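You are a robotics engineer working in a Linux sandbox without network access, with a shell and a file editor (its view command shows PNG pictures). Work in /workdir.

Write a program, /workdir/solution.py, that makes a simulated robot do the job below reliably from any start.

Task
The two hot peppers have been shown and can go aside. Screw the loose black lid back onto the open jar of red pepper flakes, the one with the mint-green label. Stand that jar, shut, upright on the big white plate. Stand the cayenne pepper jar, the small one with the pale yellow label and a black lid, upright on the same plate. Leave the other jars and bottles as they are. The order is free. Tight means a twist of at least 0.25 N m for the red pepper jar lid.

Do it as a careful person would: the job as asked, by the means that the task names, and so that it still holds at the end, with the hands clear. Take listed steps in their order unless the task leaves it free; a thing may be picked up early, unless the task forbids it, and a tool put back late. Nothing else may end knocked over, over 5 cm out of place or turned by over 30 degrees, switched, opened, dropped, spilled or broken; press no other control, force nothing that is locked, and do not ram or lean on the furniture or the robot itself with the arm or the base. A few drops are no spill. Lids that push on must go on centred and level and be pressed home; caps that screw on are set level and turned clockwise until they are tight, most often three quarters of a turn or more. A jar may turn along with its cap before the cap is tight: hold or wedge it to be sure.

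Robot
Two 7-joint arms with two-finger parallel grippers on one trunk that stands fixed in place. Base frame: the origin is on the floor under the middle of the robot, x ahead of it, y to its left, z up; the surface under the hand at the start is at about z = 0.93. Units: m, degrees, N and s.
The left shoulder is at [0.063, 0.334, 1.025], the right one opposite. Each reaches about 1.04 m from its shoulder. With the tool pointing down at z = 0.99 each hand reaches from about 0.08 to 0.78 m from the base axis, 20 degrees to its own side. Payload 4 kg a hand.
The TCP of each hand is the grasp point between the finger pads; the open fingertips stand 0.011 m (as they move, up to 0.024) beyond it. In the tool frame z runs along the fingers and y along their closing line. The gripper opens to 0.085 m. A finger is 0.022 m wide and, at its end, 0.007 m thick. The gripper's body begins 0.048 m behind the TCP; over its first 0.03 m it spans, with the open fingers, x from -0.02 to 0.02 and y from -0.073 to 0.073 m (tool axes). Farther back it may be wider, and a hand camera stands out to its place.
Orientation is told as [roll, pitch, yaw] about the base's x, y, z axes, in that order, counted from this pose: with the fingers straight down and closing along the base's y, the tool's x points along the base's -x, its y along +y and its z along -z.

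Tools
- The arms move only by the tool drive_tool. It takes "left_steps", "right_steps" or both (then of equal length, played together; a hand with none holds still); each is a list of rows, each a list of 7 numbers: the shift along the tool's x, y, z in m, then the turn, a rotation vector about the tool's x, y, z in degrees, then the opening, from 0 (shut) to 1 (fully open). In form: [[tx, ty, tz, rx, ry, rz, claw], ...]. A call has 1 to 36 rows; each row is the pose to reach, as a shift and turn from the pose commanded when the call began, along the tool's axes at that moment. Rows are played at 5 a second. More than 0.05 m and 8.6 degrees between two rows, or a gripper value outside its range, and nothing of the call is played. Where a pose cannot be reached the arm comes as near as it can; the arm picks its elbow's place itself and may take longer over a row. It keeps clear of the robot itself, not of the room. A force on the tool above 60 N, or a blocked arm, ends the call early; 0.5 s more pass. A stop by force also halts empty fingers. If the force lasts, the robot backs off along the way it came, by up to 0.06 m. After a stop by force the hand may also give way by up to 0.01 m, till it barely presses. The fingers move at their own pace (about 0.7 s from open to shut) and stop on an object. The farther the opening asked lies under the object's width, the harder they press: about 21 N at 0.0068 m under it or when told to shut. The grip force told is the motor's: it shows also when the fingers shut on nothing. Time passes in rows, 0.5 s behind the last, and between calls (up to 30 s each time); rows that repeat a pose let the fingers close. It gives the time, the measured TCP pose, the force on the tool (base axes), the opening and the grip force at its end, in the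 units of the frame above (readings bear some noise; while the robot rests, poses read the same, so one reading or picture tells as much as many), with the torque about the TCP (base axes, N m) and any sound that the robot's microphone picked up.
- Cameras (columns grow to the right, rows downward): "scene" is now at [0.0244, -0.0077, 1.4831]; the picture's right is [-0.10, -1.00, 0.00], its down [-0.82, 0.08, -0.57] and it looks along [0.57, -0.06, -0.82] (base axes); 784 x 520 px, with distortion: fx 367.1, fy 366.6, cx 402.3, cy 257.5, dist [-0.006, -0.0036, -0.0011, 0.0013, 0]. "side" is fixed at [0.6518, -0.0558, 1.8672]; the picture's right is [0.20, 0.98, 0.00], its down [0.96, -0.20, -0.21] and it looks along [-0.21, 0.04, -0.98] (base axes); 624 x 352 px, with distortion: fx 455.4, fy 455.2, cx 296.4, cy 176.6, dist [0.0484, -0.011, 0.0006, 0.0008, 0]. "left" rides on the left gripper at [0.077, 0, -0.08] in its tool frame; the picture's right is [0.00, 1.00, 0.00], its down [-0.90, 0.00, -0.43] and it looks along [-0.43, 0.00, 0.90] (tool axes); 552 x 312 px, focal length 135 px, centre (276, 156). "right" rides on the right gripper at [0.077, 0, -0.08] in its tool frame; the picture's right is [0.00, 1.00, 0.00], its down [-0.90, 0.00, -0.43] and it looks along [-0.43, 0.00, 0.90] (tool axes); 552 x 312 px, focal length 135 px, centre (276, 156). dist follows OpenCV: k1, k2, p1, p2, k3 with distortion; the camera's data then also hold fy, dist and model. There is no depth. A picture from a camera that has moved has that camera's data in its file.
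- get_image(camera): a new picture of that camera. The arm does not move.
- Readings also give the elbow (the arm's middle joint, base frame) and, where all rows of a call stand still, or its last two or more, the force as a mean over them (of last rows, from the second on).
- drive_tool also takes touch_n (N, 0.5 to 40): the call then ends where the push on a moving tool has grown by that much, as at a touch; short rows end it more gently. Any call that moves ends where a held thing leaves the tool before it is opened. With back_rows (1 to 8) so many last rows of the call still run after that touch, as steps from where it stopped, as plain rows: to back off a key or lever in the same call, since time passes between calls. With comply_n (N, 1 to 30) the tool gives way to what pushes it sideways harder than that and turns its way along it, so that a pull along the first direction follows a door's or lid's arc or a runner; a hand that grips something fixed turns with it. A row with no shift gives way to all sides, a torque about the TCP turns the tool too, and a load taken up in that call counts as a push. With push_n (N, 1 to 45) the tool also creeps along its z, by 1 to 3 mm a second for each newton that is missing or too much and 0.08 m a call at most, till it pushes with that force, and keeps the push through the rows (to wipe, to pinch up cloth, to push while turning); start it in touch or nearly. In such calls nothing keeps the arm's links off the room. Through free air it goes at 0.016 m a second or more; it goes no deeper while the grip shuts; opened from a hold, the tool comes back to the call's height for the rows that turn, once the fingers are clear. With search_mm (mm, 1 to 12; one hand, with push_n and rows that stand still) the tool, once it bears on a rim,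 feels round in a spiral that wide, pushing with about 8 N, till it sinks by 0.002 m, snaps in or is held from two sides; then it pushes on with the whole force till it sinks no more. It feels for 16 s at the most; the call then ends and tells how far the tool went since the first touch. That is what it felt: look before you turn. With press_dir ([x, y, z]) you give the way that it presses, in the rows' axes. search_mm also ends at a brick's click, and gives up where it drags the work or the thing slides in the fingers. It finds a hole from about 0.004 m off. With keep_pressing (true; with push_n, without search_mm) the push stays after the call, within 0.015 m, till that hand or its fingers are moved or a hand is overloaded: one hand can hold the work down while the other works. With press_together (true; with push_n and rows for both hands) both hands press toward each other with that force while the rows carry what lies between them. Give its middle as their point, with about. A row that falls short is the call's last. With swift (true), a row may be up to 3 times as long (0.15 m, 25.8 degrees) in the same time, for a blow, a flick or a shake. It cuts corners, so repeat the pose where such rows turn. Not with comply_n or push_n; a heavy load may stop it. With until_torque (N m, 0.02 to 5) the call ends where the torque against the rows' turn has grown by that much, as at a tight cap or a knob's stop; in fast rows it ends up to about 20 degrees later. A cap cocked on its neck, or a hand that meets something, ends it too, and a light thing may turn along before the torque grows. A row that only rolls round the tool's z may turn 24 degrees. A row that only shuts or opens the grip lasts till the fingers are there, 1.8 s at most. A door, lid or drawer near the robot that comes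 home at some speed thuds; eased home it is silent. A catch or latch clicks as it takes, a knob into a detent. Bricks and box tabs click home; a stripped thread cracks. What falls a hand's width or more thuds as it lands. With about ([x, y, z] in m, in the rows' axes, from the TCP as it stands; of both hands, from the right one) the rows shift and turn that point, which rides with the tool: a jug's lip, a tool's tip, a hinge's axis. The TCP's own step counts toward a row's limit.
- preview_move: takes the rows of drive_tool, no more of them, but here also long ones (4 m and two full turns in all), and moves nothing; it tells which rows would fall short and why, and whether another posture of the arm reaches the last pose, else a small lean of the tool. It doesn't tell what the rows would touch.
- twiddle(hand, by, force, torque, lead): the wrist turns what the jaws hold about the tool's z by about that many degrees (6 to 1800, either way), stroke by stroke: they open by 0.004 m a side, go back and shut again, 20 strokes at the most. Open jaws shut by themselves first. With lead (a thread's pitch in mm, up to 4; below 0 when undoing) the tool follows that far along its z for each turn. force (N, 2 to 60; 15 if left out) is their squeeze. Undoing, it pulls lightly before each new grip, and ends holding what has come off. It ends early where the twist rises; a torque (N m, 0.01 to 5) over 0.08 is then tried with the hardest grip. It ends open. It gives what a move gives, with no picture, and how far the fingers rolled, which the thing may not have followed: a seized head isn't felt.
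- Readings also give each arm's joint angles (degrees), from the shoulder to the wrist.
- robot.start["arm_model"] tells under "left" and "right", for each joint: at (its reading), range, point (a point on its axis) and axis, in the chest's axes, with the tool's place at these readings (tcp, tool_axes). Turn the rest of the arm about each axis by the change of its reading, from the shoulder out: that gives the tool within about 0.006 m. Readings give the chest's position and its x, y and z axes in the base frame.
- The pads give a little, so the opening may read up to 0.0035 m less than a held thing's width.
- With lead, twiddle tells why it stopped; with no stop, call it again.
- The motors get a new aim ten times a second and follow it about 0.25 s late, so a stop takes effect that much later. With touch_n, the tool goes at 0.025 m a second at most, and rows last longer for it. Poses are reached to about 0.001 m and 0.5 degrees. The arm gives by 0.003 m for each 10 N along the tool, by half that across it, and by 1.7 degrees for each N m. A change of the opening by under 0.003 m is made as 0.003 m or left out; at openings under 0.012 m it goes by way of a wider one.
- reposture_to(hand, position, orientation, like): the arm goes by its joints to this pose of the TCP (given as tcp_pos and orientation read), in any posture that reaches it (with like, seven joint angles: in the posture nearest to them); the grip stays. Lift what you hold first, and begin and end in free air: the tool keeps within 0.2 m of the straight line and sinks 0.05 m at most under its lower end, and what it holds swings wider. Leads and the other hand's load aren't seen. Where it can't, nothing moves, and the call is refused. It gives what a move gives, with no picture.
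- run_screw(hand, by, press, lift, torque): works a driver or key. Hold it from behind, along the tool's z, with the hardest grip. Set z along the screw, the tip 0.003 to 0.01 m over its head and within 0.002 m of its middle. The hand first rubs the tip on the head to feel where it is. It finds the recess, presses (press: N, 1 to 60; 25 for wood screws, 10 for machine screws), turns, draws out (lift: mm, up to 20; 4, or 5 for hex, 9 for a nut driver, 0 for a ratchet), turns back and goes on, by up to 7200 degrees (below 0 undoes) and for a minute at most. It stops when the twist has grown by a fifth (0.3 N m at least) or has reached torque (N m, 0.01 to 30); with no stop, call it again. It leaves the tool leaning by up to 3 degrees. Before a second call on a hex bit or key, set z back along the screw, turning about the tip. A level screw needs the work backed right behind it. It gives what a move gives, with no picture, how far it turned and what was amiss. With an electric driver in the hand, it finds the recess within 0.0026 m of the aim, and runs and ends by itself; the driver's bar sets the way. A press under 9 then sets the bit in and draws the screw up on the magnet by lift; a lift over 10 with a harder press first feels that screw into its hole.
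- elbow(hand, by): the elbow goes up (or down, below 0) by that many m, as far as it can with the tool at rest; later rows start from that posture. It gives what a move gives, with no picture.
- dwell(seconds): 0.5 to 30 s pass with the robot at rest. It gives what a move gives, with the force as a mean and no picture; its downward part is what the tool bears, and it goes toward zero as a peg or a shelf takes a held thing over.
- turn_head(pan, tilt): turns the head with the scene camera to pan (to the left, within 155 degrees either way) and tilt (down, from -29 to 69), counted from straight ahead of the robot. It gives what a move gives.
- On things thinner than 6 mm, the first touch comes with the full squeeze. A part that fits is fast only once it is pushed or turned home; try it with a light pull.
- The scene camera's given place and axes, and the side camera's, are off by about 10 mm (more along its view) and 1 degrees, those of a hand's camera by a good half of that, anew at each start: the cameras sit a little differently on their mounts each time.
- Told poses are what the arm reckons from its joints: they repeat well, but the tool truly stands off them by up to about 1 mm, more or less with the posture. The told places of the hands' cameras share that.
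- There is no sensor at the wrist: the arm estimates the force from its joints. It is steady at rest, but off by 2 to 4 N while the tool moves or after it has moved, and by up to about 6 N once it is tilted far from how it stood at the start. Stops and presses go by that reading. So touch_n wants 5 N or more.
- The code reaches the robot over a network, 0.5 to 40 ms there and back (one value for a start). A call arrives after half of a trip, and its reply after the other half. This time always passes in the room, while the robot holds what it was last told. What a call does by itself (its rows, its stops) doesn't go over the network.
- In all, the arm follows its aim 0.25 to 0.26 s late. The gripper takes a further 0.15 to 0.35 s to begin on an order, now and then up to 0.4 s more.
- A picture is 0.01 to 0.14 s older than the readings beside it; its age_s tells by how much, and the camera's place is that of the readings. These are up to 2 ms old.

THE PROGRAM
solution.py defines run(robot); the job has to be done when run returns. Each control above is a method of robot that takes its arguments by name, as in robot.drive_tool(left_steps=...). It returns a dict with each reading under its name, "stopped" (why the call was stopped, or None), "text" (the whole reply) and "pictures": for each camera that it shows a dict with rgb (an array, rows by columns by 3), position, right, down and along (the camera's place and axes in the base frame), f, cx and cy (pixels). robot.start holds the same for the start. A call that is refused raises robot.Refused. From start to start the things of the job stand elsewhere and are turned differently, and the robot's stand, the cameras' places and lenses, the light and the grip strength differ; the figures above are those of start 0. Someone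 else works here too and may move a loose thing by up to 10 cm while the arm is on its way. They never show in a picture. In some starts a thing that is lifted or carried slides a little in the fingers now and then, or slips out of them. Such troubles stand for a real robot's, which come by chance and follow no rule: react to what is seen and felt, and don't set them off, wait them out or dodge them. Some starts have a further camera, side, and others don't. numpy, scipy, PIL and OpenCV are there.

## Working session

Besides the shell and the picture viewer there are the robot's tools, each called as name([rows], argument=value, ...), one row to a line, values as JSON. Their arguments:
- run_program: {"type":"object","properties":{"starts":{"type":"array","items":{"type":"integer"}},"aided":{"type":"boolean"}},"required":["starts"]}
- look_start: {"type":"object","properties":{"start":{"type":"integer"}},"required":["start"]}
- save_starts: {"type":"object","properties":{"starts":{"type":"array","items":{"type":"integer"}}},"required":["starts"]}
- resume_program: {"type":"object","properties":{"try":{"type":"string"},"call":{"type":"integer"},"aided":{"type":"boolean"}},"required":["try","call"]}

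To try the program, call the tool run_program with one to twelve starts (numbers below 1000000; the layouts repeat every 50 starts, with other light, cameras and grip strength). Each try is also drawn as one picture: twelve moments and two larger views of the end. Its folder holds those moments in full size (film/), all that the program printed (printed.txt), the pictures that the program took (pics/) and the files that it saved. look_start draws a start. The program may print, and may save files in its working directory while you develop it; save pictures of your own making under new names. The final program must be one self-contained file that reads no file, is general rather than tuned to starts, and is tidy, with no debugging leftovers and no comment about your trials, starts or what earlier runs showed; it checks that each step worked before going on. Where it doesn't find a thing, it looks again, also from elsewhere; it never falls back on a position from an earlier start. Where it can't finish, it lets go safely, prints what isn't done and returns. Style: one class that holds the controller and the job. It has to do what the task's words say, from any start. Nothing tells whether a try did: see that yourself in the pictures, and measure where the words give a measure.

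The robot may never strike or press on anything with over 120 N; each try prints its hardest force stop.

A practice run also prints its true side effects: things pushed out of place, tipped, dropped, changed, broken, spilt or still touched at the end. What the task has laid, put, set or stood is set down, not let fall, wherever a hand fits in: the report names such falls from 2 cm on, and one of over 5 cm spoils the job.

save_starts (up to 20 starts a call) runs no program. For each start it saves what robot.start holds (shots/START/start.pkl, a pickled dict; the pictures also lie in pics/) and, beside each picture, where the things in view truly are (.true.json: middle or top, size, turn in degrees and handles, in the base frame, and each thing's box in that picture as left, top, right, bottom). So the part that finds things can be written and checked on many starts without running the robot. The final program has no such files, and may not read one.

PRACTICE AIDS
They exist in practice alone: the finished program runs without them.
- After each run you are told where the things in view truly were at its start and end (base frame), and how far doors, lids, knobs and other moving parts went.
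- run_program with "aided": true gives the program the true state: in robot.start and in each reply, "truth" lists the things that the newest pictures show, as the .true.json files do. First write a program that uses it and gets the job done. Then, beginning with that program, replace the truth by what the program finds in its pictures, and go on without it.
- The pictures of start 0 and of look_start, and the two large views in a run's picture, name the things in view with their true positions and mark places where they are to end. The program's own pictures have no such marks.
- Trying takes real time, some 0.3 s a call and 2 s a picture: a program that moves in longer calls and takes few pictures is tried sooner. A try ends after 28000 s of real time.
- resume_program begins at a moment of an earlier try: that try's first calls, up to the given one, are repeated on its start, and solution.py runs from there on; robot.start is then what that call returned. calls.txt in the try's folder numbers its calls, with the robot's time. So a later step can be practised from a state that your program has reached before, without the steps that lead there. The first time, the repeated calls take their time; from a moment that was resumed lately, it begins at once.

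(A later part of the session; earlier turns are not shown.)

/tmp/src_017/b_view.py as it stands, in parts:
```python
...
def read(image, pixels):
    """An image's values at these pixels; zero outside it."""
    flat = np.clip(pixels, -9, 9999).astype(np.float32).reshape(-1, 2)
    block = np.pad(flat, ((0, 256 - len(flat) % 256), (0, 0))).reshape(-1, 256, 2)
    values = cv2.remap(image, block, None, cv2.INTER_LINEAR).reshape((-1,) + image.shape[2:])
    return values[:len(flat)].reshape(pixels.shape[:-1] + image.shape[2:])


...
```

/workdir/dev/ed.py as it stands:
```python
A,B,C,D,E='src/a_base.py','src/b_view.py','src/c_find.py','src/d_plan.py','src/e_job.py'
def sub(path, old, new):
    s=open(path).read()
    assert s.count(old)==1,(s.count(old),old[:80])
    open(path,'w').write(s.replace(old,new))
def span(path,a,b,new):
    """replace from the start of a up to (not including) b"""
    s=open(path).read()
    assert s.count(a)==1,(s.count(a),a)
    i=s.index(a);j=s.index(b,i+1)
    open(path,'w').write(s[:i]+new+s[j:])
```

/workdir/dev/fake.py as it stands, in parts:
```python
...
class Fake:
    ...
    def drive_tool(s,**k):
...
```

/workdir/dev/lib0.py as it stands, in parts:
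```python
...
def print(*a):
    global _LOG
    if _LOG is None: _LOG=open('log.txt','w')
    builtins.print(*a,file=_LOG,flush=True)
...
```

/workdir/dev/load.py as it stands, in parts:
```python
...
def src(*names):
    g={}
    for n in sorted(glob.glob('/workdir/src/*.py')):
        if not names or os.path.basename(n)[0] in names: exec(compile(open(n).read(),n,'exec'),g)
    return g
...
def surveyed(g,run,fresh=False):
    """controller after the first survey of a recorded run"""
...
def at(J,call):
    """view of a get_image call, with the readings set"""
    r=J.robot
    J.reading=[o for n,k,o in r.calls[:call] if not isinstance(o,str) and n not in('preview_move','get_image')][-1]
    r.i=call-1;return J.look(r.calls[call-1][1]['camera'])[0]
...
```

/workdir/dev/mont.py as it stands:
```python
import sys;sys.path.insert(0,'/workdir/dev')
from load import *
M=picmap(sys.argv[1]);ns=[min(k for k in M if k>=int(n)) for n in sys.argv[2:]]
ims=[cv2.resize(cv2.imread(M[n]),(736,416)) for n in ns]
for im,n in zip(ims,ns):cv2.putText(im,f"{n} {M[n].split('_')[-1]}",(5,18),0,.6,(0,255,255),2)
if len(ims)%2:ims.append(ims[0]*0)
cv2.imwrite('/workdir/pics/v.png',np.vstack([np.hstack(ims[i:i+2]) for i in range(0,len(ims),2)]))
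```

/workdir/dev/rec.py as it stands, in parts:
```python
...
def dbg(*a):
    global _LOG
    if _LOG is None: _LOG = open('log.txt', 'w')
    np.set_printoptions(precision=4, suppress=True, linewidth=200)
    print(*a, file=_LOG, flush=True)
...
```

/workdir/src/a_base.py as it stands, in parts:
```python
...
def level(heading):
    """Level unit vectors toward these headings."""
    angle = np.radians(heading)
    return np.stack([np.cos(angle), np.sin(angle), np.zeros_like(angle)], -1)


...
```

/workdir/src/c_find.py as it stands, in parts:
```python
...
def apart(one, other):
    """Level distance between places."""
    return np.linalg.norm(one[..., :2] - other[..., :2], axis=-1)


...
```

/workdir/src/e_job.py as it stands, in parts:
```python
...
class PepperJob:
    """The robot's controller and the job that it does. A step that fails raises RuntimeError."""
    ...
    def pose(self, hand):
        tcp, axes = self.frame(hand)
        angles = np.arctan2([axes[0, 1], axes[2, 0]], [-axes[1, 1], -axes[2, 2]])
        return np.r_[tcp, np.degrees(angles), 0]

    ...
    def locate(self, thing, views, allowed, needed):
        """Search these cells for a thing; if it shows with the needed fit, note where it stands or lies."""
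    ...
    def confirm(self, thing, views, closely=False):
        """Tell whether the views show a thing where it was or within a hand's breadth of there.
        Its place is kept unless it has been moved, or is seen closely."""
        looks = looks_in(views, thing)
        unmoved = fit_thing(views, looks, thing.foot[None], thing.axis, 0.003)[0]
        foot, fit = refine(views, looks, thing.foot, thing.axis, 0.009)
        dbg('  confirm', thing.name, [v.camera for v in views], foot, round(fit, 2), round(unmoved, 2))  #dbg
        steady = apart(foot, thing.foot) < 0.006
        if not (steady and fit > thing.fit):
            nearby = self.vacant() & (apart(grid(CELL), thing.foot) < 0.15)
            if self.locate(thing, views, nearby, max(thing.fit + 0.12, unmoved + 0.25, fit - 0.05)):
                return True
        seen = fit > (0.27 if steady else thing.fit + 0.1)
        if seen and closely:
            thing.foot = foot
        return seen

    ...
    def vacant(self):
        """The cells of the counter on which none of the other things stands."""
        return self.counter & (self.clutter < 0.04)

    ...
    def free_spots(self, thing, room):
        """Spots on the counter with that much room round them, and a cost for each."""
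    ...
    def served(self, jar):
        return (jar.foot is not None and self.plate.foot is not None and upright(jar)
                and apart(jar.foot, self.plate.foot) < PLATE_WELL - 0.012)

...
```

```bash
cd /workdir && cat > dev/reloc.py <<'E'
import sys,glob,re,os
import numpy as np
out=[]
for d in sorted(sum([glob.glob(f'/workdir/runs/{a}*') for a in sys.argv[1:]],[])):
    L=open(d+'/log.txt').read().split('\n');first={}
    for a,b in zip(L,L[1:]):
        m=re.match(r'  confirm (.*?) \[\'.*?\] \[(.*?)\] (\S+) (\S+)',a);n=re.match(r'  locate (.*?) \[(.*?)\] \[(.*?)\] (\S+)',b)
        if n and n[1] not in first: first[n[1]]=np.array(n[2].split(),float)
        k=re.match(r'  locate (.*?) \[(.*?)\] \[(.*?)\] (\S+)',a)
        if k and k[1] not in first: first[k[1]]=np.array(k[2].split(),float)
        if m and n and m[1]==n[1]:
            fit,un,lf=float(m[3]),float(m[4]),float(n[4]);need={'lid':.72,'red pepper jar':.45}.get(m[1],.47)
            if lf>max(need,un+.2,fit-.05):
                p=np.array(n[2].split(),float)
                print(os.path.basename(d),m[1],'fit',lf,'unmoved',un,'gain',round(lf-un,2),'from first',round(np.linalg.norm((p-first[m[1]])[:2])*1000),'from refine',round(np.linalg.norm((p-np.array(m[2].split(),float))[:2])*1000))
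E
python3 dev/reloc.py 019 020 021 022 023 | sort -k2,2 -k1,1 | cut -c1-140
```

```text
020_start320 cayenne jar fit 0.74 unmoved 0.39 gain 0.35 from first 665 from refine 0
020_start327 cayenne jar fit 0.76 unmoved 0.09 gain 0.67 from first 194 from refine 3
023_start3335 cayenne jar fit 0.59 unmoved 0.29 gain 0.3 from first 7 from refine 0
023_start5338 cayenne jar fit 0.62 unmoved 0.39 gain 0.23 from first 7 from refine 0
023_start5338 cayenne jar fit 0.64 unmoved 0.42 gain 0.22 from first 8 from refine 1
023_start7341 lid fit 0.82 unmoved 0.37 gain 0.45 from first 1 from refine 0
019_start312 plate fit 0.7 unmoved 0.43 gain 0.27 from first 14 from refine 1
019_start312 plate fit 0.92 unmoved 0.56 gain 0.36 from first 3 from refine 0
020_start321 plate fit 0.67 unmoved 0.43 gain 0.24 from first 11 from refine 0
020_start345 plate fit 0.72 unmoved 0.49 gain 0.23 from first 12 from refine 0
020_start345 plate fit 0.73 unmoved 0.5 gain 0.23 from first 12 from refine 0
020_start345 plate fit 0.75 unmoved 0.5 gain 0.25 from first 12 from refine 0
020_start345 plate fit 0.75 unmoved 0.52 gain 0.23 from first 12 from refine 0
021_start294 plate fit 0.81 unmoved 0.6 gain 0.21 from first 13 from refine 0
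023_start3335 plate fit 0.59 unmoved 0.33 gain 0.26 from first 20 from refine 7
023_start3335 plate fit 0.83 unmoved 0.38 gain 0.45 from first 1 from refine 8
019_start302 red pepper jar fit 0.53 unmoved 0.22 gain 0.31 from first 339 from refine 0
019_start303 red pepper jar fit 0.48 unmoved 0.01 gain 0.47 from first 378 from refine 86
019_start306 red pepper jar fit 0.51 unmoved 0.18 gain 0.33 from first 155 from refine 0
020_start327 red pepper jar fit 0.62 unmoved 0.41 gain 0.21 from first 92 from refine 0
020_start349 red pepper jar fit 0.48 unmoved 0.19 gain 0.29 from first 2 from refine 0
021_start297 red pepper jar fit 0.46 unmoved -0.02 gain 0.48 from first 137 from refine 124
021_start297 red pepper jar fit 0.53 unmoved 0.28 gain 0.25 from first 120 from refine 4
022_start324 red pepper jar fit 0.55 unmoved 0.23 gain 0.32 from first 92 from refine 0
022_start325 red pepper jar fit 0.5 unmoved 0.23 gain 0.27 from first 544 from refine 0
022_start359 red pepper jar fit 0.59 unmoved 0.38 gain 0.21 from first 389 from refine 0
022_start359 red pepper jar fit 0.6 unmoved 0.36 gain 0.24 from first 389 from refine 0
022_start359 red pepper jar fit 0.6 unmoved 0.36 gain 0.24 from first 389 from refine 0
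023_start5338 red pepper jar fit 0.59 unmoved 0.32 gain 0.27 from first 425 from refine 0
```

```bash
cd /workdir && grep -v "every row\|rehearse\|creep\|capping at\|option" runs/019_start303/log.txt | sed 's/  */ /g' | grep -n -B12 -A22 "locate red pepper jar.* 0.48$" | cut -c1-170 | tail -48
```

```text
121- confirm plate ['left', 'scene'] [ 0.4601 -0.2804 0.93 ] 0.93 0.92
122- confirm cayenne jar ['left', 'scene'] [0.6565 0.3441 0.93 ] 0.0 0.0
123- locate cayenne jar [0.6096 0.26 0.954 ] [-0.9659 0.2588 0. ] 0.04
124- ! call 245 272.4 ["stopped in row 6 (left hand): the force on the tool changed by as much as was asked; the commanded pose now lies on the row's line, as far along a
125- down 272.4 True [ 0.4415 -0.3129 1.0056 -89.6478 60.4006 0. ] [ 0.4419 -0.3129 0.997 -89.9606 60.3003 0. ]
126- TRUE 250 red pepper jar ([0.479, -0.298, 0.96], 90) 2.0
127- TRUE 250 red pepper jar lid ([0.48, -0.345, 0.96], 90) -178.0
128- confirm red pepper jar ['left', 'scene'] [ 0.4476 -0.3045 0.9365] 0.03 0.0
129- locate red pepper jar [ 0.4806 -0.2517 0.9605] [-0.0523 -0.9986 0. ] 0.41
130-TROUBLE 282.5 the red pepper jar is not where it was put
131- confirm plate ['scene', 'left', 'right'] [ 0.4627 -0.2791 0.93 ] 0.85 0.84
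132- confirm red pepper jar ['scene', 'left', 'right'] [ 0.4366 -0.3232 0.9365] 0.06 0.01
133: locate red pepper jar [ 0.474 -0.2453 0.9605] [ 0.0523 -0.9986 0. ] 0.48
134- confirm cayenne jar ['scene', 'left', 'right'] [0.6692 0.3571 0.93 ] 0.7 0.71
135-serve 282.5 red pepper jar
136-take 282.5 right red pepper jar [ 0.4771 -0.3052 0.9645 -87. -30. 0. ]
137- confirm red pepper jar ['right', 'scene'] [ 0.4746 -0.2466 0.9605] 0.4 0.45
138- confirm plate ['right', 'scene'] [ 0.4624 -0.2784 0.93 ] 0.88 0.86
139- confirm red pepper jar ['right', 'scene'] [ 0.4746 -0.2466 0.9605] 0.4 0.47
140- confirm cayenne jar ['right', 'scene'] [0.6688 0.3567 0.93 ] 0.75 0.76
141- confirm red pepper jar ['right'] [ 0.4756 -0.2516 0.9605] 0.38 0.35
142- TRUE 268 red pepper jar ([0.478, -0.297, 0.96], 90) 3.0
143- TRUE 268 red pepper jar lid ([0.48, -0.344, 0.96], 90) -176.0
144- gripped [ 0.4783 -0.3119 0.9647 -86.7024 -29.6006 0. ] 0.0471 37.9 seen [ 0.4756 -0.2516 0.9605] in hand [ 0.4757 -0.2561 0.9605] 0.41 [-19.9 26.1 -3.3 96.5 -27.7 70
145- hold [ 0.4783 -0.3119 0.9647 -86.7024 -29.6006 0. ] 0.0471 0.39 0.4 [0.0015 0. 0. ]
146-carry 294.4 [ 0.4783 -0.3119 0.9647 -86.7024 -29.6006 0. 0.4698 -0.3132 1.0101 -88.3512 15.4003 0. 0.4614 -0.3145 0.9946 -90. 60.4012 0. ] rise 0.048
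147- TRUE 271 red pepper jar ([0.474, -0.301, 0.989], 65) 5.0
148- TRUE 271 red pepper jar lid ([0.475, -0.344, 1.009], 65) -108.0
149- hold [ 0.4738 -0.3129 0.9997 -87.8085 -4.9 0. ] 0.0471 0.27 0.47 [-0.009 0. 0. ]
150- confirm plate ['right', 'scene'] [ 0.4624 -0.2777 0.93 ] 0.88 0.85
151- confirm cayenne jar ['right', 'scene'] [0.6685 0.3567 0.93 ] 0.75 0.75
152-carry 297.0 [ 0.4738 -0.3129 0.9997 -87.8085 -4.9 0. 0.4676 -0.3137 1.0204 -88.9043 27.7506 0. 0.4614 -0.3145 1.0036 -90. 60.4012 0. ] rise 0.021
153- TRUE 275 red pepper jar ([0.469, -0.309, 1.005], 33) 8.0
154- TRUE 275 red pepper jar lid ([0.469, -0.334, 1.045], 33) -99.0
155- hold [ 0.4685 -0.313 1.0205 -88.554 27.4 0. ] 0.0471 0.36 0.4 [ 0. 0. -4.]
```

```bash
cd /workdir && grep -v "every row\|rehearse\|creep\|capping at\|option" runs/019_start303/log.txt | sed 's/  */ /g' | sed -n 92,125p | grep -v "confirm\|locate" | cut -c1-200
```

```text
 gripped [ 0.5747 0.0511 0.9905 -89.9606 60.3003 0. ] 0.0471 37.7 seen [0.5742 0.0508 0.93 ] in hand [0.5745 0.0503 0.93 ] 0.43 [ -3. 40.8 -6.5 89.1 -63.7 67.7 123.9]
 hold [ 0.5747 0.0511 0.9905 -89.9606 60.3003 0. ] 0.0471 0.42 0.42 [0. 0. 0.]
carry 259.3 [ 0.5747 0.0511 0.9905 -89.9606 60.3003 0. 0.5083 -0.1309 1.0275 -89.9606 60.3003 0. 0.4419 -0.3129 0.997 -89.9606 60.3003 0. ] rise 0.037
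 TRUE 233 red pepper jar ([0.541, -0.029, 0.982], 0) 90.0
 TRUE 233 red pepper jar lid ([0.541, -0.029, 1.029], 0) -17.0
 hold [ 0.541 -0.0395 0.9981 -89.8868 60.2 0. ] 0.0471 0.01 0.16 [-0.021 0. 0. ]
 TRUE 236 red pepper jar ([0.512, -0.11, 1.009], 2) 85.0
 TRUE 236 red pepper jar lid ([0.512, -0.111, 1.056], 2) -21.0
 hold [ 0.5121 -0.1213 1.0267 -90.1926 60.2018 0. ] 0.0471 0.06 0.18 [-0.021 0.003 0. ]
 TRUE 239 red pepper jar ([0.479, -0.202, 1.006], 1) 86.0
 TRUE 239 red pepper jar lid ([0.479, -0.203, 1.053], 1) -21.0
 hold [ 0.4787 -0.2137 1.0241 -89.7212 60.3014 0. ] 0.0471 0.07 0.21 [-0.006 0. 20. ]
 TRUE 242 red pepper jar ([0.442, -0.301, 0.991], 1) 85.0
 TRUE 242 red pepper jar lid ([0.442, -0.302, 1.038], 1) -21.0
 hold [ 0.4417 -0.3122 1.0086 -90.1788 60.3014 0. ] 0.0471 0.08 0.18 [-0.021 0.003 0. ]
 ! call 245 272.4 ["stopped in row 6 (left hand): the force on the tool changed by as much as was asked; the commanded pose now lies on the row's line, as far along as the tool got"]
 down 272.4 True [ 0.4415 -0.3129 1.0056 -89.6478 60.4006 0. ] [ 0.4419 -0.3129 0.997 -89.9606 60.3003 0. ]
```

```bash
cd /workdir && cat build.sh && python3 - <<'E'
import sys;sys.path.insert(0,'dev')
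from ed import *
sub(E,'''            if self.locate(thing, views, nearby, max(thing.fit + 0.12, unmoved + 0.25, fit - 0.05)):''',
'''            if self.locate(thing, views, nearby, max(thing.fit + 0.12, unmoved + 0.3, fit - 0.05)):''')
E
cat > dev/inject.py <<'E'

# ======== practice-only fault injection, by start number
import os as _os
_MODE = int(_os.path.basename(_os.getcwd()).split('start')[-1]) // 1000 - 20 if 'start' in _os.getcwd() else 0
_DONE = []
def _fake_move(job, thing):
    spots, _ = job.free_spots(thing, thing.radius + 0.02) if thing is not job.plate else (thing.foot + 0.07 * level(np.array([0., 90.])), 0)
    d = apart(spots, thing.foot); ok = np.flatnonzero((d > 0.05) & (d < 0.1))
    k = ok[np.random.default_rng(int(thing.foot[1] * 1e5) % 1000).integers(len(ok))]
    dbg('INJECT move', thing.name, thing.foot, spots[k]); thing.foot = spots[k].copy(); _DONE.append(1)
_advance, _cap, _drive = PepperJob.advance, PepperJob.cap, PepperJob.drive
def _adv(self):
    if not _DONE:
        if _MODE == 1: _fake_move(self, self.pepper)
        if _MODE == 2: _fake_move(self, self.lid)
        if _MODE == 3 and self.served(self.pepper): _fake_move(self, self.cayenne)
        if _MODE == 4 and self.tight: _fake_move(self, self.plate)
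    return _advance(self)
def _drv(self, rows, **o):
    ok = _drive(self, rows, **o)
    for hand, (thing, hold) in list(self.held.items()):
        if _DONE or hand not in rows or not hold.trail: continue
        up = self.pose(hand)[2] - hold.trail[0][2]
        if (_MODE == 5 and thing is self.lid and up > 0.06 or _MODE == 8 and thing is self.lid and up > 0.11
                or _MODE == 6 and thing is self.pepper and self.tight and up > 0.02
                or _MODE == 7 and thing is self.cayenne and up > 0.02):
            dbg('INJECT drop', thing.name, self.pose(hand)); _DONE.append(1)
            self.robot.drive_tool(**{hand + '_steps': [[0] * 6 + [0.75]] * 2})
            if _MODE in (5, 8): self.reading = self.robot.drive_tool(**{hand + '_steps': [[0] * 7] * 2})
            else: self.reading = self.robot.drive_tool(**{hand + '_steps': [[0] * 7] * 2})
    return ok
PepperJob.advance, PepperJob.drive = _adv, _drv
E
./build.sh dev dev/inject.py
```

```text
#!/bin/sh
# ./build.sh dev [extra.py] | final
cd /workdir
if [ "$1" = final ]; then cat src/*.py | grep -v '#dbg$' > solution.py; else cat src/*.py $2 dev/rec.py > solution.py; fi
python3 -m py_compile solution.py && wc -l solution.py
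1749 solution.py
```

run_program(starts=[21000,22001,23002,24003,25005,25006,28007,28010], aided=true)

```text
start 21000: the program ran to its end; ended at 380 s after 362 calls; force stops 0; side effects: none; picture: runs/024_start21000/film.png
truly, at the start (base frame, m): red pepper jar middle [0.693, -0.058, 0.982], turned 84.0 degrees; dinner plate middle [0.433, -0.205, 0.942], turned -175.0 degrees; cayenne pepper jar middle [0.571, 0.178, 0.982], turned 154.0 degrees; cayenne pepper jar lid middle [0.571, 0.178, 1.029], turned 154.0 degrees; red pepper jar lid middle [0.6, 0.08, 0.938], turned -90.0 degrees; seasoned salt jar cap middle [0.707, -0.215, 0.998], turned -88.0 degrees; seasoned salt jar middle [0.707, -0.215, 0.965], turned -88.0 degrees
truly, at the end (base frame, m): red pepper jar middle [0.413, -0.238, 0.988], turned 84.0 degrees; dinner plate middle [0.433, -0.205, 0.942], turned -175.0 degrees; cayenne pepper jar middle [0.452, -0.172, 0.988], turned 49.0 degrees; red pepper jar lid middle [0.413, -0.238, 1.035], turned -1.0 degrees
truly, parts that move: grinder head turns from 0 (shut) to 360 (open) degrees: -0 at the start, -0 to -0 on the way, -0 at the end
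Trouble: something has been moved

start 22001: the program ran to its end; ended at 450 s after 350 calls; force stops 0; side effects: none; picture: runs/024_start22001/film.png
truly, at the start (base frame, m): red pepper jar middle [0.782, 0.371, 0.982], turned 12.0 degrees; dinner plate middle [0.456, -0.2, 0.942], turned -71.0 degrees; cayenne pepper jar middle [0.656, 0.09, 0.982], turned -57.0 degrees; cayenne pepper jar lid middle [0.656, 0.09, 1.029], turned -57.0 degrees; seasoned salt jar cap middle [0.707, -0.115, 0.998], turned -88.0 degrees; seasoned salt jar middle [0.707, -0.115, 0.965], turned -88.0 degrees; red pepper jar lid middle [0.6, 0.18, 0.938], turned -90.0 degrees; dijon mustard bottle cap middle [0.778, -0.116, 1.045], turned -89.0 degrees; stone ground mustard bottle cap middle [0.776, -0.19, 1.086], turned -92.0 degrees; cajun seasoning jar lid middle [0.778, -0.051, 1.027], turned -90.0 degrees; dijon mustard bottle middle [0.778, -0.116, 0.991], turned -89.0 degrees; stone ground mustard bottle middle [0.776, -0.19, 1.011], turned -92.0 degrees; cajun seasoning jar middle [0.778, -0.051, 0.98], turned -90.0 degrees
truly, at the end (base frame, m): red pepper jar middle [0.438, -0.237, 0.988], turned -67.0 degrees; dinner plate middle [0.456, -0.2, 0.942], turned -71.0 degrees; cayenne pepper jar middle [0.475, -0.171, 0.988], turned -79.0 degrees; red pepper jar lid middle [0.438, -0.237, 1.035], turned -35.0 degrees
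truly, parts that move: grinder head turns from 0 (shut) to 360 (open) degrees: -0 at the start, -0 to -0 on the way, -0 at the end
Trouble: the left hand finds no way to the lid

start 23002: the program ran to its end; ended at 355 s after 317 calls; force stops 0; side effects: none; picture: runs/024_start23002/film.png
truly, at the start (base frame, m): red pepper jar middle [0.667, 0.052, 0.982], turned -128.0 degrees; dinner plate middle [0.406, -0.098, 0.942], turned 83.0 degrees; cayenne pepper jar middle [0.629, -0.072, 0.982], turned 66.0 degrees; red pepper jar lid middle [0.55, 0.13, 0.938], turned -90.0 degrees; cayenne pepper jar lid middle [0.629, -0.072, 1.029], turned 66.0 degrees; seasoned salt jar cap middle [0.657, -0.165, 0.998], turned -88.0 degrees; seasoned salt jar middle [0.657, -0.165, 0.965], turned -88.0 degrees; stone ground mustard bottle cap middle [0.726, -0.24, 1.086], turned -92.0 degrees; dijon mustard bottle cap middle [0.728, -0.166, 1.045], turned -89.0 degrees; cajun seasoning jar lid middle [0.728, -0.101, 1.027], turned -90.0 degrees; stone ground mustard bottle middle [0.726, -0.24, 1.011], turned -92.0 degrees; dijon mustard bottle middle [0.728, -0.166, 0.991], turned -89.0 degrees; cajun seasoning jar middle [0.728, -0.101, 0.98], turned -90.0 degrees; curry powder jar lid middle [0.735, -0.305, 1.036], turned -92.0 degrees; white wine vinegar bottle cap middle [0.791, 0.059, 1.188], turned -85.0 degrees
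truly, at the end (base frame, m): red pepper jar middle [0.366, -0.1, 0.988], turned -125.0 degrees; dinner plate middle [0.406, -0.098, 0.942], turned 83.0 degrees; cayenne pepper jar middle [0.438, -0.079, 0.988], turned 61.0 degrees
truly, parts that move: grinder head turns from 0 (shut) to 360 (open) degrees: -0 at the start, -0 to -0 on the way, -0 at the end
Trouble: something has been moved

start 24003: the program ran to its end; ended at 571 s after 472 calls; force stops 0; side effects: red pepper tipped; picture: runs/024_start24003/film.png
truly, at the start (base frame, m): red pepper jar middle [0.692, 0.066, 0.982], turned 108.0 degrees; dinner plate middle [0.462, -0.277, 0.942], turned 177.0 degrees; cayenne pepper jar middle [0.671, 0.359, 0.982], turned -156.0 degrees; red pepper jar lid middle [0.55, 0.18, 0.938], turned -90.0 degrees; seasoned salt jar cap middle [0.657, -0.115, 0.998], turned -88.0 degrees; cayenne pepper jar lid middle [0.671, 0.359, 1.029], turned -156.0 degrees; seasoned salt jar middle [0.657, -0.115, 0.965], turned -88.0 degrees; dijon mustard bottle cap middle [0.728, -0.116, 1.045], turned -89.0 degrees; cajun seasoning jar lid middle [0.728, -0.051, 1.027], turned -90.0 degrees; stone ground mustard bottle cap middle [0.726, -0.19, 1.086], turned -92.0 degrees; dijon mustard bottle middle [0.728, -0.116, 0.991], turned -89.0 degrees; cajun seasoning jar middle [0.728, -0.051, 0.98], turned -90.0 degrees; stone ground mustard bottle middle [0.726, -0.19, 1.011], turned -92.0 degrees; butter block middle [0.751, 0.259, 0.986], turned -91.0 degrees; white wine vinegar bottle cap middle [0.791, 0.109, 1.188], turned -85.0 degrees; curry powder jar lid middle [0.735, -0.255, 1.036], turned -92.0 degrees
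truly, at the end (base frame, m): red pepper jar middle [0.458, -0.317, 0.96], turned 89.0 degrees; dinner plate middle [0.462, -0.277, 0.942], turned 177.0 degrees; cayenne pepper jar middle [0.462, -0.24, 0.988], turned -172.0 degrees; red pepper jar lid middle [0.411, -0.316, 0.96], turned -91.0 degrees; cayenne pepper jar lid middle [0.462, -0.24, 1.035], turned -172.0 degrees
truly, parts that move: grinder head turns from 0 (shut) to 360 (open) degrees: -0 at the start, -0 to -0 on the way, -0 at the end
Trouble: the red pepper jar is not where it was put
Not done: standing the red pepper jar on the plate

start 25005: the program ran to its end; ended at 545 s after 464 calls; force stops 0; side effects: none; picture: runs/024_start25005/film.png
truly, at the start (base frame, m): red pepper jar middle [0.635, 0.245, 0.982], turned -98.0 degrees; dinner plate middle [0.345, -0.332, 0.942], turned -94.0 degrees; cayenne pepper jar middle [0.686, 0.006, 0.982], turned 117.0 degrees; red pepper jar lid middle [0.55, 0.13, 0.938], turned -90.0 degrees; seasoned salt jar cap middle [0.657, -0.165, 0.998], turned -88.0 degrees; seasoned salt jar middle [0.657, -0.165, 0.965], turned -88.0 degrees; cayenne pepper jar lid middle [0.686, 0.006, 1.029], turned 117.0 degrees; dijon mustard bottle cap middle [0.728, -0.166, 1.045], turned -89.0 degrees; cajun seasoning jar lid middle [0.728, -0.101, 1.027], turned -90.0 degrees; butter block middle [0.751, 0.209, 0.986], turned -91.0 degrees; stone ground mustard bottle cap middle [0.726, -0.24, 1.086], turned -92.0 degrees; butter block middle [0.749, 0.208, 0.949], turned -89.0 degrees; dijon mustard bottle middle [0.728, -0.166, 0.991], turned -89.0 degrees; cajun seasoning jar middle [0.728, -0.101, 0.98], turned -90.0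 degrees; stone ground mustard bottle middle [0.726, -0.24, 1.011], turned -92.0 degrees; tallow jar lid middle [0.797, 0.136, 1.045], turned -77.0 degrees
truly, at the end (base frame, m): red pepper jar middle [0.323, -0.368, 0.988], turned -135.0 degrees; dinner plate middle [0.345, -0.332, 0.942], turned -94.0 degrees; cayenne pepper jar middle [0.363, -0.3, 0.988], turned 79.0 degrees; red pepper jar lid middle [0.323, -0.368, 1.035], turned -42.0 degrees; cayenne pepper jar lid middle [0.363, -0.3, 1.035], turned 79.0 degrees
truly, parts that move: grinder head turns from 0 (shut) to 360 (open) degrees: -0 at the start, -0 to -0 on the way, -0 at the end
Trouble: the lid slipped out of the fingers

start 25006: the program ran to its end; ended at 453 s after 399 calls; force stops 0; side effects: none; picture: runs/024_start25006/film.png
truly, at the start (base frame, m): red pepper jar middle [0.69, 0.074, 0.982], turned -103.0 degrees; dinner plate middle [0.369, -0.146, 0.942], turned 101.0 degrees; cayenne pepper jar middle [0.594, 0.223, 0.982], turned -174.0 degrees; cayenne pepper jar lid middle [0.594, 0.223, 1.029], turned -174.0 degrees; red pepper jar lid middle [0.55, 0.13, 0.938], turned -90.0 degrees; seasoned salt jar cap middle [0.657, -0.165, 0.998], turned -88.0 degrees; seasoned salt jar middle [0.657, -0.165, 0.965], turned -88.0 degrees; butter block middle [0.751, 0.209, 0.986], turned -91.0 degrees; dijon mustard bottle cap middle [0.728, -0.166, 1.045], turned -89.0 degrees; stone ground mustard bottle cap middle [0.726, -0.24, 1.086], turned -92.0 degrees; butter block middle [0.749, 0.208, 0.949], turned -89.0 degrees; cajun seasoning jar lid middle [0.728, -0.101, 1.027], turned -90.0 degrees; tallow jar lid middle [0.797, 0.136,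 1.045], turned -77.0 degrees; dijon mustard bottle middle [0.728, -0.166, 0.991], turned -89.0 degrees; stone ground mustard bottle middle [0.726, -0.24, 1.011], turned -92.0 degrees; cajun seasoning jar middle [0.728, -0.101, 0.98], turned -90.0 degrees
truly, at the end (base frame, m): red pepper jar middle [0.348, -0.179, 0.988], turned -147.0 degrees; dinner plate middle [0.369, -0.146, 0.942], turned 101.0 degrees; cayenne pepper jar middle [0.387, -0.112, 0.988], turned -174.0 degrees
truly, parts that move: grinder head turns from 0 (shut) to 360 (open) degrees: -0 at the start, -0 to -0 on the way, -0 at the end
Trouble: the lid slipped out of the fingers

start 28007: the program ran to its end; ended at 469 s after 403 calls; force stops 0; side effects: none; picture: runs/024_start28007/film.png
truly, at the start (base frame, m): red pepper jar middle [0.638, 0.06, 0.982], turned -136.0 degrees; dinner plate middle [0.385, -0.371, 0.942], turned -20.0 degrees; cayenne pepper jar middle [0.568, 0.231, 0.982], turned 87.0 degrees; seasoned salt jar cap middle [0.657, -0.165, 0.998], turned -88.0 degrees; cayenne pepper jar lid middle [0.568, 0.231, 1.029], turned 87.0 degrees; seasoned salt jar middle [0.657, -0.165, 0.965], turned -88.0 degrees; stone ground mustard bottle cap middle [0.726, -0.24, 1.086], turned -92.0 degrees; dijon mustard bottle cap middle [0.728, -0.166, 1.045], turned -89.0 degrees; red pepper jar lid middle [0.55, 0.13, 0.938], turned -90.0 degrees; cajun seasoning jar lid middle [0.728, -0.101, 1.027], turned -90.0 degrees; stone ground mustard bottle middle [0.726, -0.24, 1.011], turned -92.0 degrees; dijon mustard bottle middle [0.728, -0.166, 0.991], turned -89.0 degrees; curry powder jar lid middle [0.735, -0.305, 1.036], turned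 -92.0 degrees; cajun seasoning jar middle [0.728, -0.101, 0.98], turned -90.0 degrees; curry powder jar middle [0.735, -0.305, 0.985], turned -92.0 degrees; balsamic vinegar bottle cap middle [0.786, -0.005, 1.187], turned -93.0 degrees
truly, at the end (base frame, m): red pepper jar middle [0.364, -0.403, 0.988], turned -139.0 degrees; dinner plate middle [0.385, -0.371, 0.942], turned -20.0 degrees; cayenne pepper jar middle [0.384, -0.332, 0.988], turned 94.0 degrees; red pepper jar lid middle [0.364, -0.403, 1.035], turned -25.0 degrees; cayenne pepper jar lid middle [0.384, -0.332, 1.035], turned 94.0 degrees
truly, parts that move: grinder head turns from 0 (shut) to 360 (open) degrees: -0 at the start, -0 to -0 on the way, -0 at the end
Trouble: the lid slipped out of the fingers

start 28010: the program ran to its end; ended at 430 s after 377 calls; force stops 0; side effects: none; picture: runs/024_start28010/film.png
truly, at the start (base frame, m): red pepper jar middle [0.683, 0.172, 0.982], turned 34.0 degrees; dinner plate middle [0.42, -0.044, 0.942], turned 155.0 degrees; cayenne pepper jar middle [0.746, 0.338, 0.982], turned 172.0 degrees; seasoned salt jar cap middle [0.657, -0.115, 0.998], turned -88.0 degrees; seasoned salt jar middle [0.657, -0.115, 0.965], turned -88.0 degrees; cajun seasoning jar lid middle [0.728, -0.051, 1.027], turned -90.0 degrees; dijon mustard bottle cap middle [0.728, -0.116, 1.045], turned -89.0 degrees; stone ground mustard bottle cap middle [0.726, -0.19, 1.086], turned -92.0 degrees; red pepper jar lid middle [0.55, 0.18, 0.938], turned -90.0 degrees; cajun seasoning jar middle [0.728, -0.051, 0.98], turned -90.0 degrees; dijon mustard bottle middle [0.728, -0.116, 0.991], turned -89.0 degrees; stone ground mustard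 bottle middle [0.726, -0.19, 1.011], turned -92.0 degrees; balsamic vinegar bottle cap middle [0.786, 0.045, 1.187], turned -93.0 degrees; balsamic vinegar bottle middle [0.786, 0.045, 1.062], turned -93.0 degrees; curry powder jar lid middle [0.735, -0.255, 1.036], turned -92.0 degrees; white wine vinegar bottle cap middle [0.791, 0.109, 1.188], turned -85.0 degrees
truly, at the end (base frame, m): red pepper jar middle [0.402, -0.079, 0.988], turned -26.0 degrees; dinner plate middle [0.42, -0.044, 0.942], turned 155.0 degrees; cayenne pepper jar middle [0.42, -0.005, 0.988], turned 172.0 degrees
truly, parts that move: grinder head turns from 0 (shut) to 360 (open) degrees: -0 at the start, -0 to -0 on the way, -0 at the end
Trouble: the lid slipped out of the fingers
```

```bash
cd /workdir; python3 dev/sm.py 024 | cut -c1-400; grep -v "every row\|rehearse\|creep\|capping at\|option\|cayenne" runs/024_start24003/log.txt | sed 's/  */ /g' | sed -n '/INJECT/,$p' | cut -c1-190 | head -70
```

```text
024_start21000 survey L:red <<98.0 something has been moved>> L:red R:red L:lid search s0.03 s0.08 s0.04 s0.9 L:red L:cay cpu101 | turn 272 dz=0.047
024_start22001 survey L:red R:red <<189.9 the left hand finds no way to the lid>> R:red L:lid search s0.03 s0.02 s0.1 s0.59 L:red L:cay cpu137 | turn 271 dz=0.047 slip@101 red 8mm tilt0 slip@171 redL 1mm tilt8 slip@183 redL 1mm tilt0
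024_start23002 survey L:red slid R:red L:lid search s0.01 s-0.02 s0.06 s0.57 L:red R:cay <<303.0 something has been moved>> L:cay cpu93 | turn 271 dz=0.047 slip@100 red 9mm tilt0
024_start24003 survey L:red R:red L:lid search s0.04 s0.03 s0.0 s0.82 L:red <<278.2 the red pepper jar is not where it was put>> survey L:cay survey survey cpu185 | turn 272 dz=0.000
024_start25005 survey R:red L:lid <<97.1 the lid slipped out of the fingers>> survey L:lid felt L:lid L:lid felt R:red L:lid search s0.2 s0.05 s0.07 s0.62 L:red L:cay cpu79 | turn 272 dz=0.047
024_start25006 survey L:red R:red L:lid <<181.0 the lid slipped out of the fingers>> L:lid felt R:red L:lid search s0.06 s0.06 s0.02 s0.9 L:red L:cay cpu94 | turn 272 dz=0.047
024_start28007 survey L:red R:red L:lid <<176.6 the lid slipped out of the fingers>> survey R:red s0.07 s0.17 s-0.02 s-0.05 s0.62 L:red L:cay slid cpu101 | turn 317 dz=0.047 slip@373 cay 13mm tilt0
024_start28010 survey L:red R:red L:lid <<169.5 the lid slipped out of the fingers>> survey R:red s0.04 s0.1 s0.02 s0.77 L:red L:cay cpu75 | turn 273 dz=0.047
INJECT move plate [ 0.4614 -0.2782 0.93 ] [ 0.5314 -0.2782 0.93 ]
serve 230.6 red pepper jar
take 230.6 left red pepper jar [ 0.5561 0.0043 0.99 22.5 60. 0. ]
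 confirm red pepper jar ['left', 'scene'] [0.5528 0.0033 0.93 ] 0.55 0.58
 confirm plate ['left', 'scene'] [ 0.5391 -0.2712 0.93 ] 0.18 0.1
 locate plate [ 0.5571 -0.2532 0.93 ] [0. 0. 1.] 0.26
 confirm red pepper jar ['left', 'scene'] [0.5528 0.0033 0.93 ] 0.55 0.61
 confirm red pepper jar ['left'] [0.5548 0.004 0.93 ] 0.59 0.54
 gripped [ 0.5547 0.0043 0.9899 22.6 59.8 0. ] 0.0468 30.5 seen [0.5548 0.004 0.93 ] in hand [0.5555 0.0016 0.93 ] 0.67 [ 35.3 45.9 -41.6 92.5 88.9 88.6 -129.9]
 hold [ 0.5547 0.0043 0.9899 22.6 59.8 0. ] 0.0468 0.48 0.57 [-0.003 -0.001]
carry 255.5 [ 0.5547 0.0043 0.9899 22.6 59.8 0. 0.5431 -0.2764 1.0084 1.3 59.8 0. 0.5316 -0.3172 0.9964 0. 59.8 0. ] rise 0.037
 TRUE 224 red pepper jar ([0.551, -0.099, 0.988], 0) 91.0
 TRUE 224 red pepper jar lid ([0.551, -0.099, 1.035], 0) -24.0
 hold [ 0.5501 -0.0996 0.9959 14.6186 59.8014 0. ] 0.0468 0.51 0.75 [0.004 0.002]
 confirm plate ['left', 'scene'] [ 0.5394 -0.2742 0.93 ] 0.15 0.05
 locate plate [ 0.5009 -0.3387 0.93 ] [0. 0. 1.] 0.26
 TRUE 227 red pepper jar ([0.547, -0.199, 1.018], 0) 84.0
 TRUE 227 red pepper jar lid ([0.547, -0.199, 1.065], 0) -31.0
 hold [ 0.5463 -0.1994 1.0267 7.0402 60.0003 0. ] 0.0468 0.67 0.7 [0.002 0. ]
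 confirm plate ['left', 'scene'] [ 0.5377 -0.2712 0.93 ] 0.08 -0.0
 locate plate [ 0.6009 -0.3189 0.93 ] [0. 0. 1.] 0.29
 TRUE 230 red pepper jar ([0.532, -0.317, 1.002], 0) 77.0
 TRUE 230 red pepper jar lid ([0.532, -0.317, 1.049], 0) -38.0
 hold [ 0.5309 -0.3171 1.0103 0.2317 59.701 0. ] 0.0468 0.67 0.81 [0.004 0.002]
 confirm plate ['left', 'scene'] [ 0.5414 -0.2728 0.93 ] 0.13 0.07
 locate plate [ 0.5566 -0.2207 0.93 ] [0. 0. 1.] 0.32
 ! call 232 266.6 ["stopped in row 2 (left hand): the force on the tool changed by as much as was asked; the commanded pose now lies on the row's line, as far along as the tool got"]
 down 266.6 True [ 0.5307 -0.317 1.0101 -0.2687 60.3038 0. ] [ 0.5316 -0.3172 0.9964 0. 59.8 0. ]
 TRUE 237 red pepper jar ([0.458, -0.317, 0.96], 90) 89.0
 TRUE 237 red pepper jar lid ([0.411, -0.316, 0.96], 90) -91.0
 confirm red pepper jar ['left', 'scene'] [ 0.5287 -0.3265 0.9365] 0.04 0.0
 locate red pepper jar [ 0.4108 -0.316 0.979 ] [ 0.984 -0.0516 -0.1704] 0.44
TROUBLE 278.2 the red pepper jar is not where it was put
 confirm plate ['scene', 'left', 'right'] [ 0.5214 -0.2752 0.93 ] 0.22 0.19
 locate plate [ 0.4607 -0.2799 0.93 ] [0. 0. 1.] 0.76
 confirm red pepper jar ['scene', 'left', 'right'] [ 0.5291 -0.3068 0.9365] 0.03 -0.02
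 locate red pepper jar [ 0.5112 -0.3208 0.9605] [-0.9986 0.0523 0. ] 0.42
 locate plate [ 0.4616 -0.2797 0.93 ] [0. 0. 1.] 0.57
 locate red pepper jar [ 0.5083 -0.3197 0.9605] [-0.9986 0.0523 0. ] 0.52
survey 321.2 {'left': [-0.9, -1.6, 6.9, 0.1, 0.2, -0.4], 'right': [-7.0, 6.8, 2.2, -0.3, -0.3, -0.3], 'scene': [-3.1, -0.8, -6.3, 1.6, -0.2, -0.4]}
serve 321.2 red pepper jar
shift 321.2 red pepper jar [[0.65, -0.4, 0.51], [0.58, -0.47, 0.48], [0.63, -0.45, 0.54]]
 ! call 301 None ['right hand would fall short: row 27, 28, 29, 30, 31, 32, 33, 34, 35, 36 (row 27: joint 1, 7 at its end (1 is at the shoulder); short by 0.002 m and 8.0 degrees; another po
 confirm plate ['left', 'scene'] [ 0.4616 -0.2797 0.93 ] 0.72 0.72
 confirm red pepper jar ['left', 'scene'] [ 0.5073 -0.32 0.9605] 0.5 0.5
 gripped [ 0.669 0.3594 0.9904 -60.273 59.9002 0. ] 0.0473 30.4 seen [0.6694 0.3597 0.93 ] in hand [0.6698 0.3559 0.93 ] 0.77 [-28.3 43.4 1.1 82.6 -65.8 72.8 122. ]
 hold [ 0.669 0.3594 0.9904 -60.273 59.9002 0. ] 0.0473 0.68 0.68 [0. 0.]
carry 379.7 [ 0.669 0.3594 0.9904 -60.273 59.9002 0. 0.5651 0.0601 0.9974 -67.6365 59.9002 0. 0.4612 -0.2391 0.9969 -75. 59.9002 0. ] rise 0.037
 hold [ 0.6385 0.2693 0.9973 -62.3 60. 0. ] 0.0473 0.85 0.85 [0. 0.]
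 confirm plate ['left', 'scene'] [ 0.4616 -0.2801 0.93 ] 0.72 0.72
 confirm red pepper jar ['left', 'scene'] [ 0.5043 -0.3204 0.9605] 0.48 0.46
 hold [ 0.5958 0.1504 0.9968 -65.3273 59.7002 0. ] 0.0473 0.77 0.77 [0. 0.]
 confirm plate ['left', 'scene'] [ 0.4609 -0.2797 0.93 ] 0.73 0.73
 confirm red pepper jar ['left', 'scene'] [ 0.5039 -0.3207 0.9605] 0.45 0.43
 hold [ 0.5553 0.0321 0.9977 -68.2729 59.8002 0. ] 0.0473 0.66 0.73 [0.002 0.002]
 confirm plate ['left', 'scene'] [ 0.4603 -0.2794 0.93 ] 0.74 0.74
 confirm red pepper jar ['left', 'scene'] [ 0.5073 -0.3214 0.9605] 0.46 0.45
 hold [ 0.5181 -0.0725 0.9981 -71.2135 59.9 0. ] 0.0473 0.84 0.84 [0. 0.]
 confirm plate ['left', 'scene'] [ 0.4596 -0.2797 0.93 ] 0.75 0.74
 confirm red pepper jar ['left', 'scene'] [ 0.5076 -0.32 0.9605] 0.45 0.45
 hold [ 0.4973 -0.137 1.0278 -72.1135 59.9 0. ] 0.0473 0.93 0.93 [0. 0.]
 confirm plate ['left', 'scene'] [ 0.4599 -0.2814 0.93 ] 0.79 0.77
 confirm red pepper jar ['left', 'scene'] [ 0.5079 -0.3197 0.9605] 0.44 0.48
 hold [ 0.4604 -0.2385 1.0163 -75.1343 60.3009 0. ] 0.0473 0.83 0.83 [0. 0.]
 confirm plate ['left', 'scene'] [ 0.4586 -0.2821 0.93 ] 0.75 0.7
 confirm red pepper jar ['left', 'scene'] [ 0.5096 -0.3197 0.9605] 0.4 0.41
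 ! call 339 397.1 ["stopped in row 7 (left hand): the force on the tool changed by as much as was asked; the commanded pose now lies on the row's line, as far along as the tool got"]
 down 397.1 True [ 0.4615 -0.2391 0.9966 -75.1457 59.8006 0. ] [ 0.4612 -0.2391 0.9969 -75. 59.9002 0. ]
serve 407.6 red pepper jar
shift 407.6 red pepper jar [[0.65, -0.4, 0.54], [0.58, -0.47, 0.49], [0.63, -0.45, 0.49]]
```

```bash
cd /workdir && python3 dev/mont.py 024_start24003 224 225 227 228 230 231; sed -n 70,130p dev/load.py
```

```text
    if os.path.exists(f) and not fresh:
        for c,m in pickle.load(open(f,'rb')).items():J.mounts[c][:]=m
    else:
        g['calibrate'](V,J.mounts);pickle.dump(J.mounts,open(f,'wb'))
    for v in V:g['mask_robot'](v,3)
    return J,V
def runs(n): return sorted(os.path.basename(x) for x in glob.glob(f'/workdir/runs/{n}*'))
def num(run): return int(run.split('start')[1])
def surveyed(g,run,fresh=False):
    """controller after the first survey of a recorded run"""
    run=os.path.basename(glob.glob(f'/workdir/runs/{run}*')[0])
    r=Replay(run);J=g['PepperJob'](r)
    V=[J.view(h,r.start['pictures'][h]) for h in ('left','right')]
    for i,(n,k,o) in enumerate(r.calls):
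        if isinstance(o,str) or n=='preview_move':continue
        if n=='get_image':
            r.i=i;V.append(J.view(k['camera']))
            if k['camera']=='scene':break
        else:J.reading=o
    f=f'/tmp/cal_{run}.pkl';cal=g['calibrate']
    if os.path.exists(f) and not fresh:
        for c,m in pickle.load(open(f,'rb')).items():J.mounts[c][:]=m
        g['calibrate']=lambda *a:True
    J.survey(V);g['calibrate']=cal
    pickle.dump(J.mounts,open(f,'wb'))
    return J,V
def at(J,call):
    """view of a get_image call, with the readings set"""
    r=J.robot
    J.reading=[o for n,k,o in r.calls[:call] if not isinstance(o,str) and n not in('preview_move','get_image')][-1]
    r.i=call-1;return J.look(r.calls[call-1][1]['camera'])[0]
def true_at(J,call):
    T={}
    for n,k,o in J.robot.calls[:call]:
        if n=='get_image' and o.get('truth'):
            tr=o['truth'];T.update({t['name']:t for t in (tr['things'] if isinstance(tr,dict) else tr)})
    return T
```

View /workdir/pics/v.png

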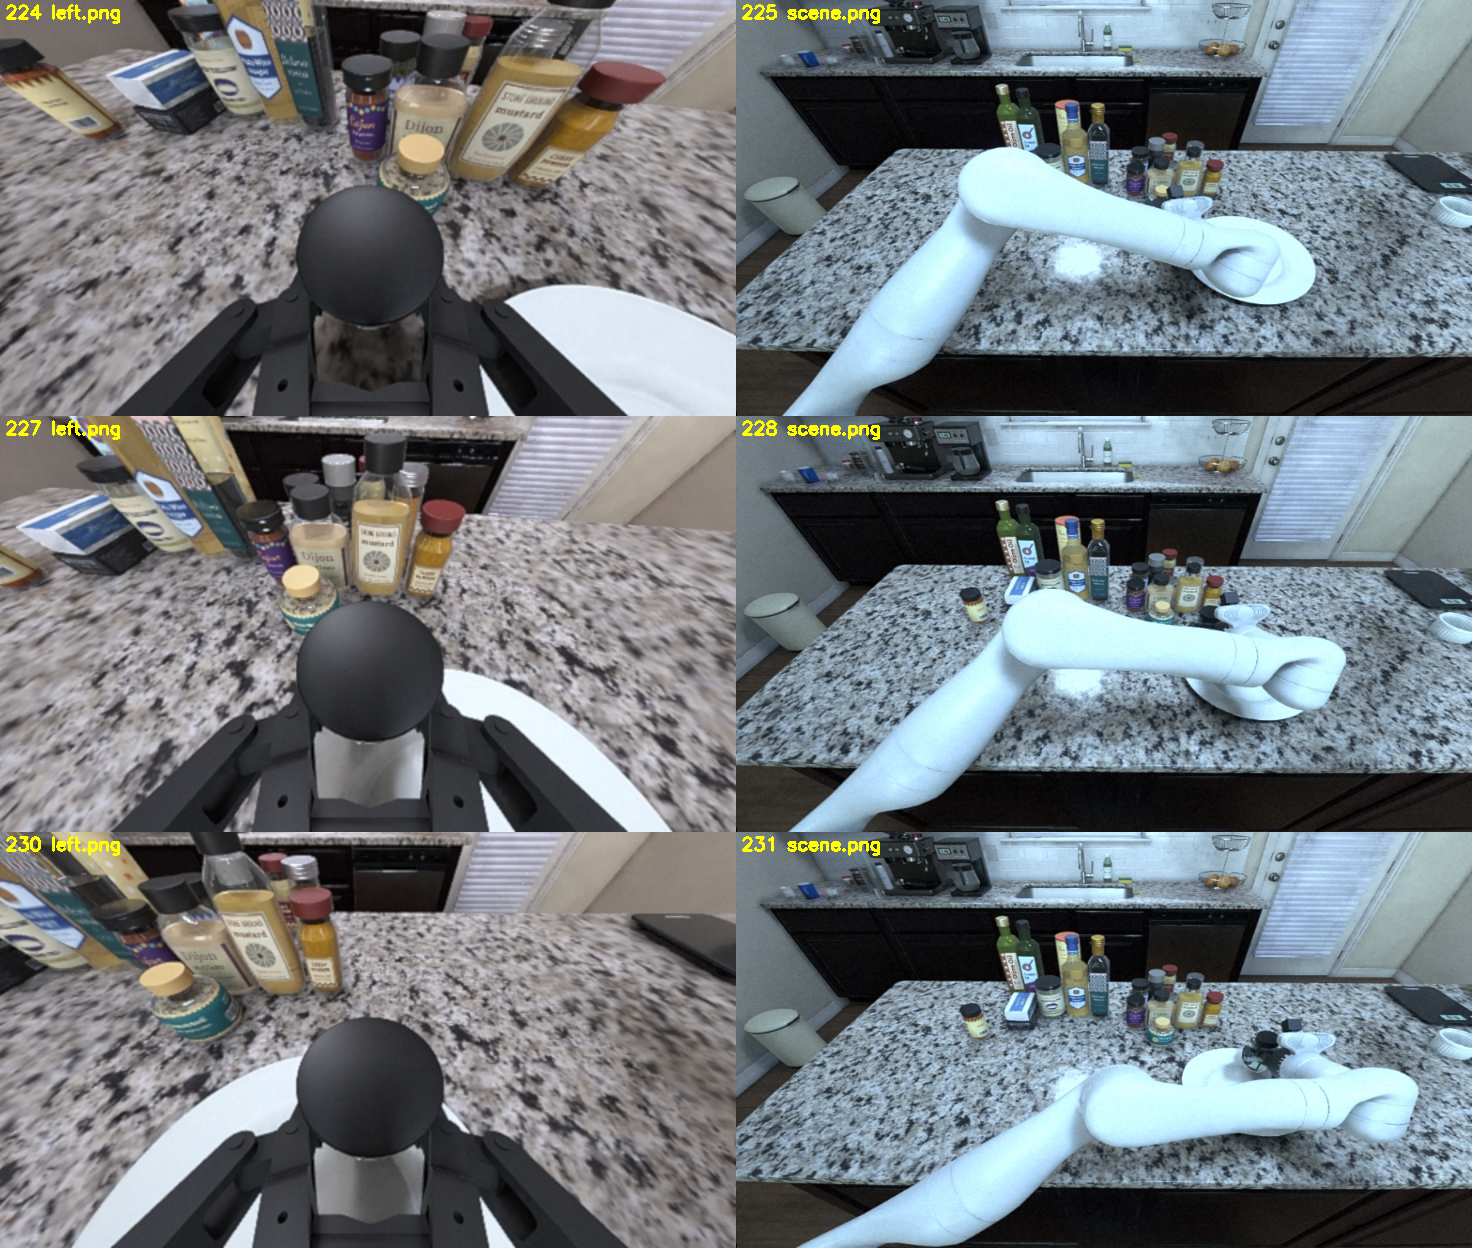

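```bash
cd /workdir && cat > dev/t30.py <<'E'
import sys;sys.path.insert(0,'/workdir/dev')
from load import *
g=src();g['dbg']=lambda *a:None
J,V=surveyed(g,'024_start24003');P=J.plate;true=P.foot.copy()
calls=[i+1 for i,(n,k,o) in enumerate(J.robot.calls) if n=='get_image' and 205<i<232]
print([(c,J.robot.calls[c-1][1]['camera']) for c in calls])
for c in calls:
    if J.robot.calls[c][1].get('camera')!='scene':continue
    vs=[at(J,c),at(J,c+1)]
    cells=g['likely_cells'](vs,P.looks[0],J.vacant()&(g['apart'](g['grid'](.005),true+(.07,0,0))<.15),1200)
    allc=g['grid'](.005)[J.vacant()&(g['apart'](g['grid'](.005),true+(.07,0,0))<.15)].astype(float)
    f=g['fit_thing'](vs,P.looks,allc,g['UP'],.004)
    print(c,'true',[ (np.round(g['outline_fit'](v,P.looks[0],true[None],g['UP'][None],.003),2).ravel()) for v in vs],g['fit_thing'](vs,P.looks,true[None],g['UP'],.003),'nearest cand',g['apart'](cells,true).min().round(3),len(allc),'best of all',allc[f.argmax()]-true,f.max().round(2))
E
python3 dev/t30.py
```

```text
[(211, 'left'), (212, 'scene'), (216, 'left'), (221, 'left'), (224, 'left'), (225, 'scene'), (227, 'left'), (228, 'scene'), (230, 'left'), (231, 'scene')]
211 true [array([0.14, 0.35]), array([0., 0.])] [0.079] nearest cand 0.006 2829 best of all [0.096 0.026 0.   ] 0.26
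224 true [array([0., 0.]), array([0.38, 0.49])] [0.338] nearest cand 0.041 2829 best of all [ 0.001 -0.004  0.   ] 0.47
227 true [array([0.  , 0.05]), array([0., 0.])] [0.] nearest cand 0.041 2829 best of all [ 0.121 -0.049  0.   ] 0.21
230 true [array([0.01, 0.18]), array([0.09, 0.11])] [0.017] nearest cand 0.033 2829 best of all [0.096 0.056 0.   ] 0.33
```

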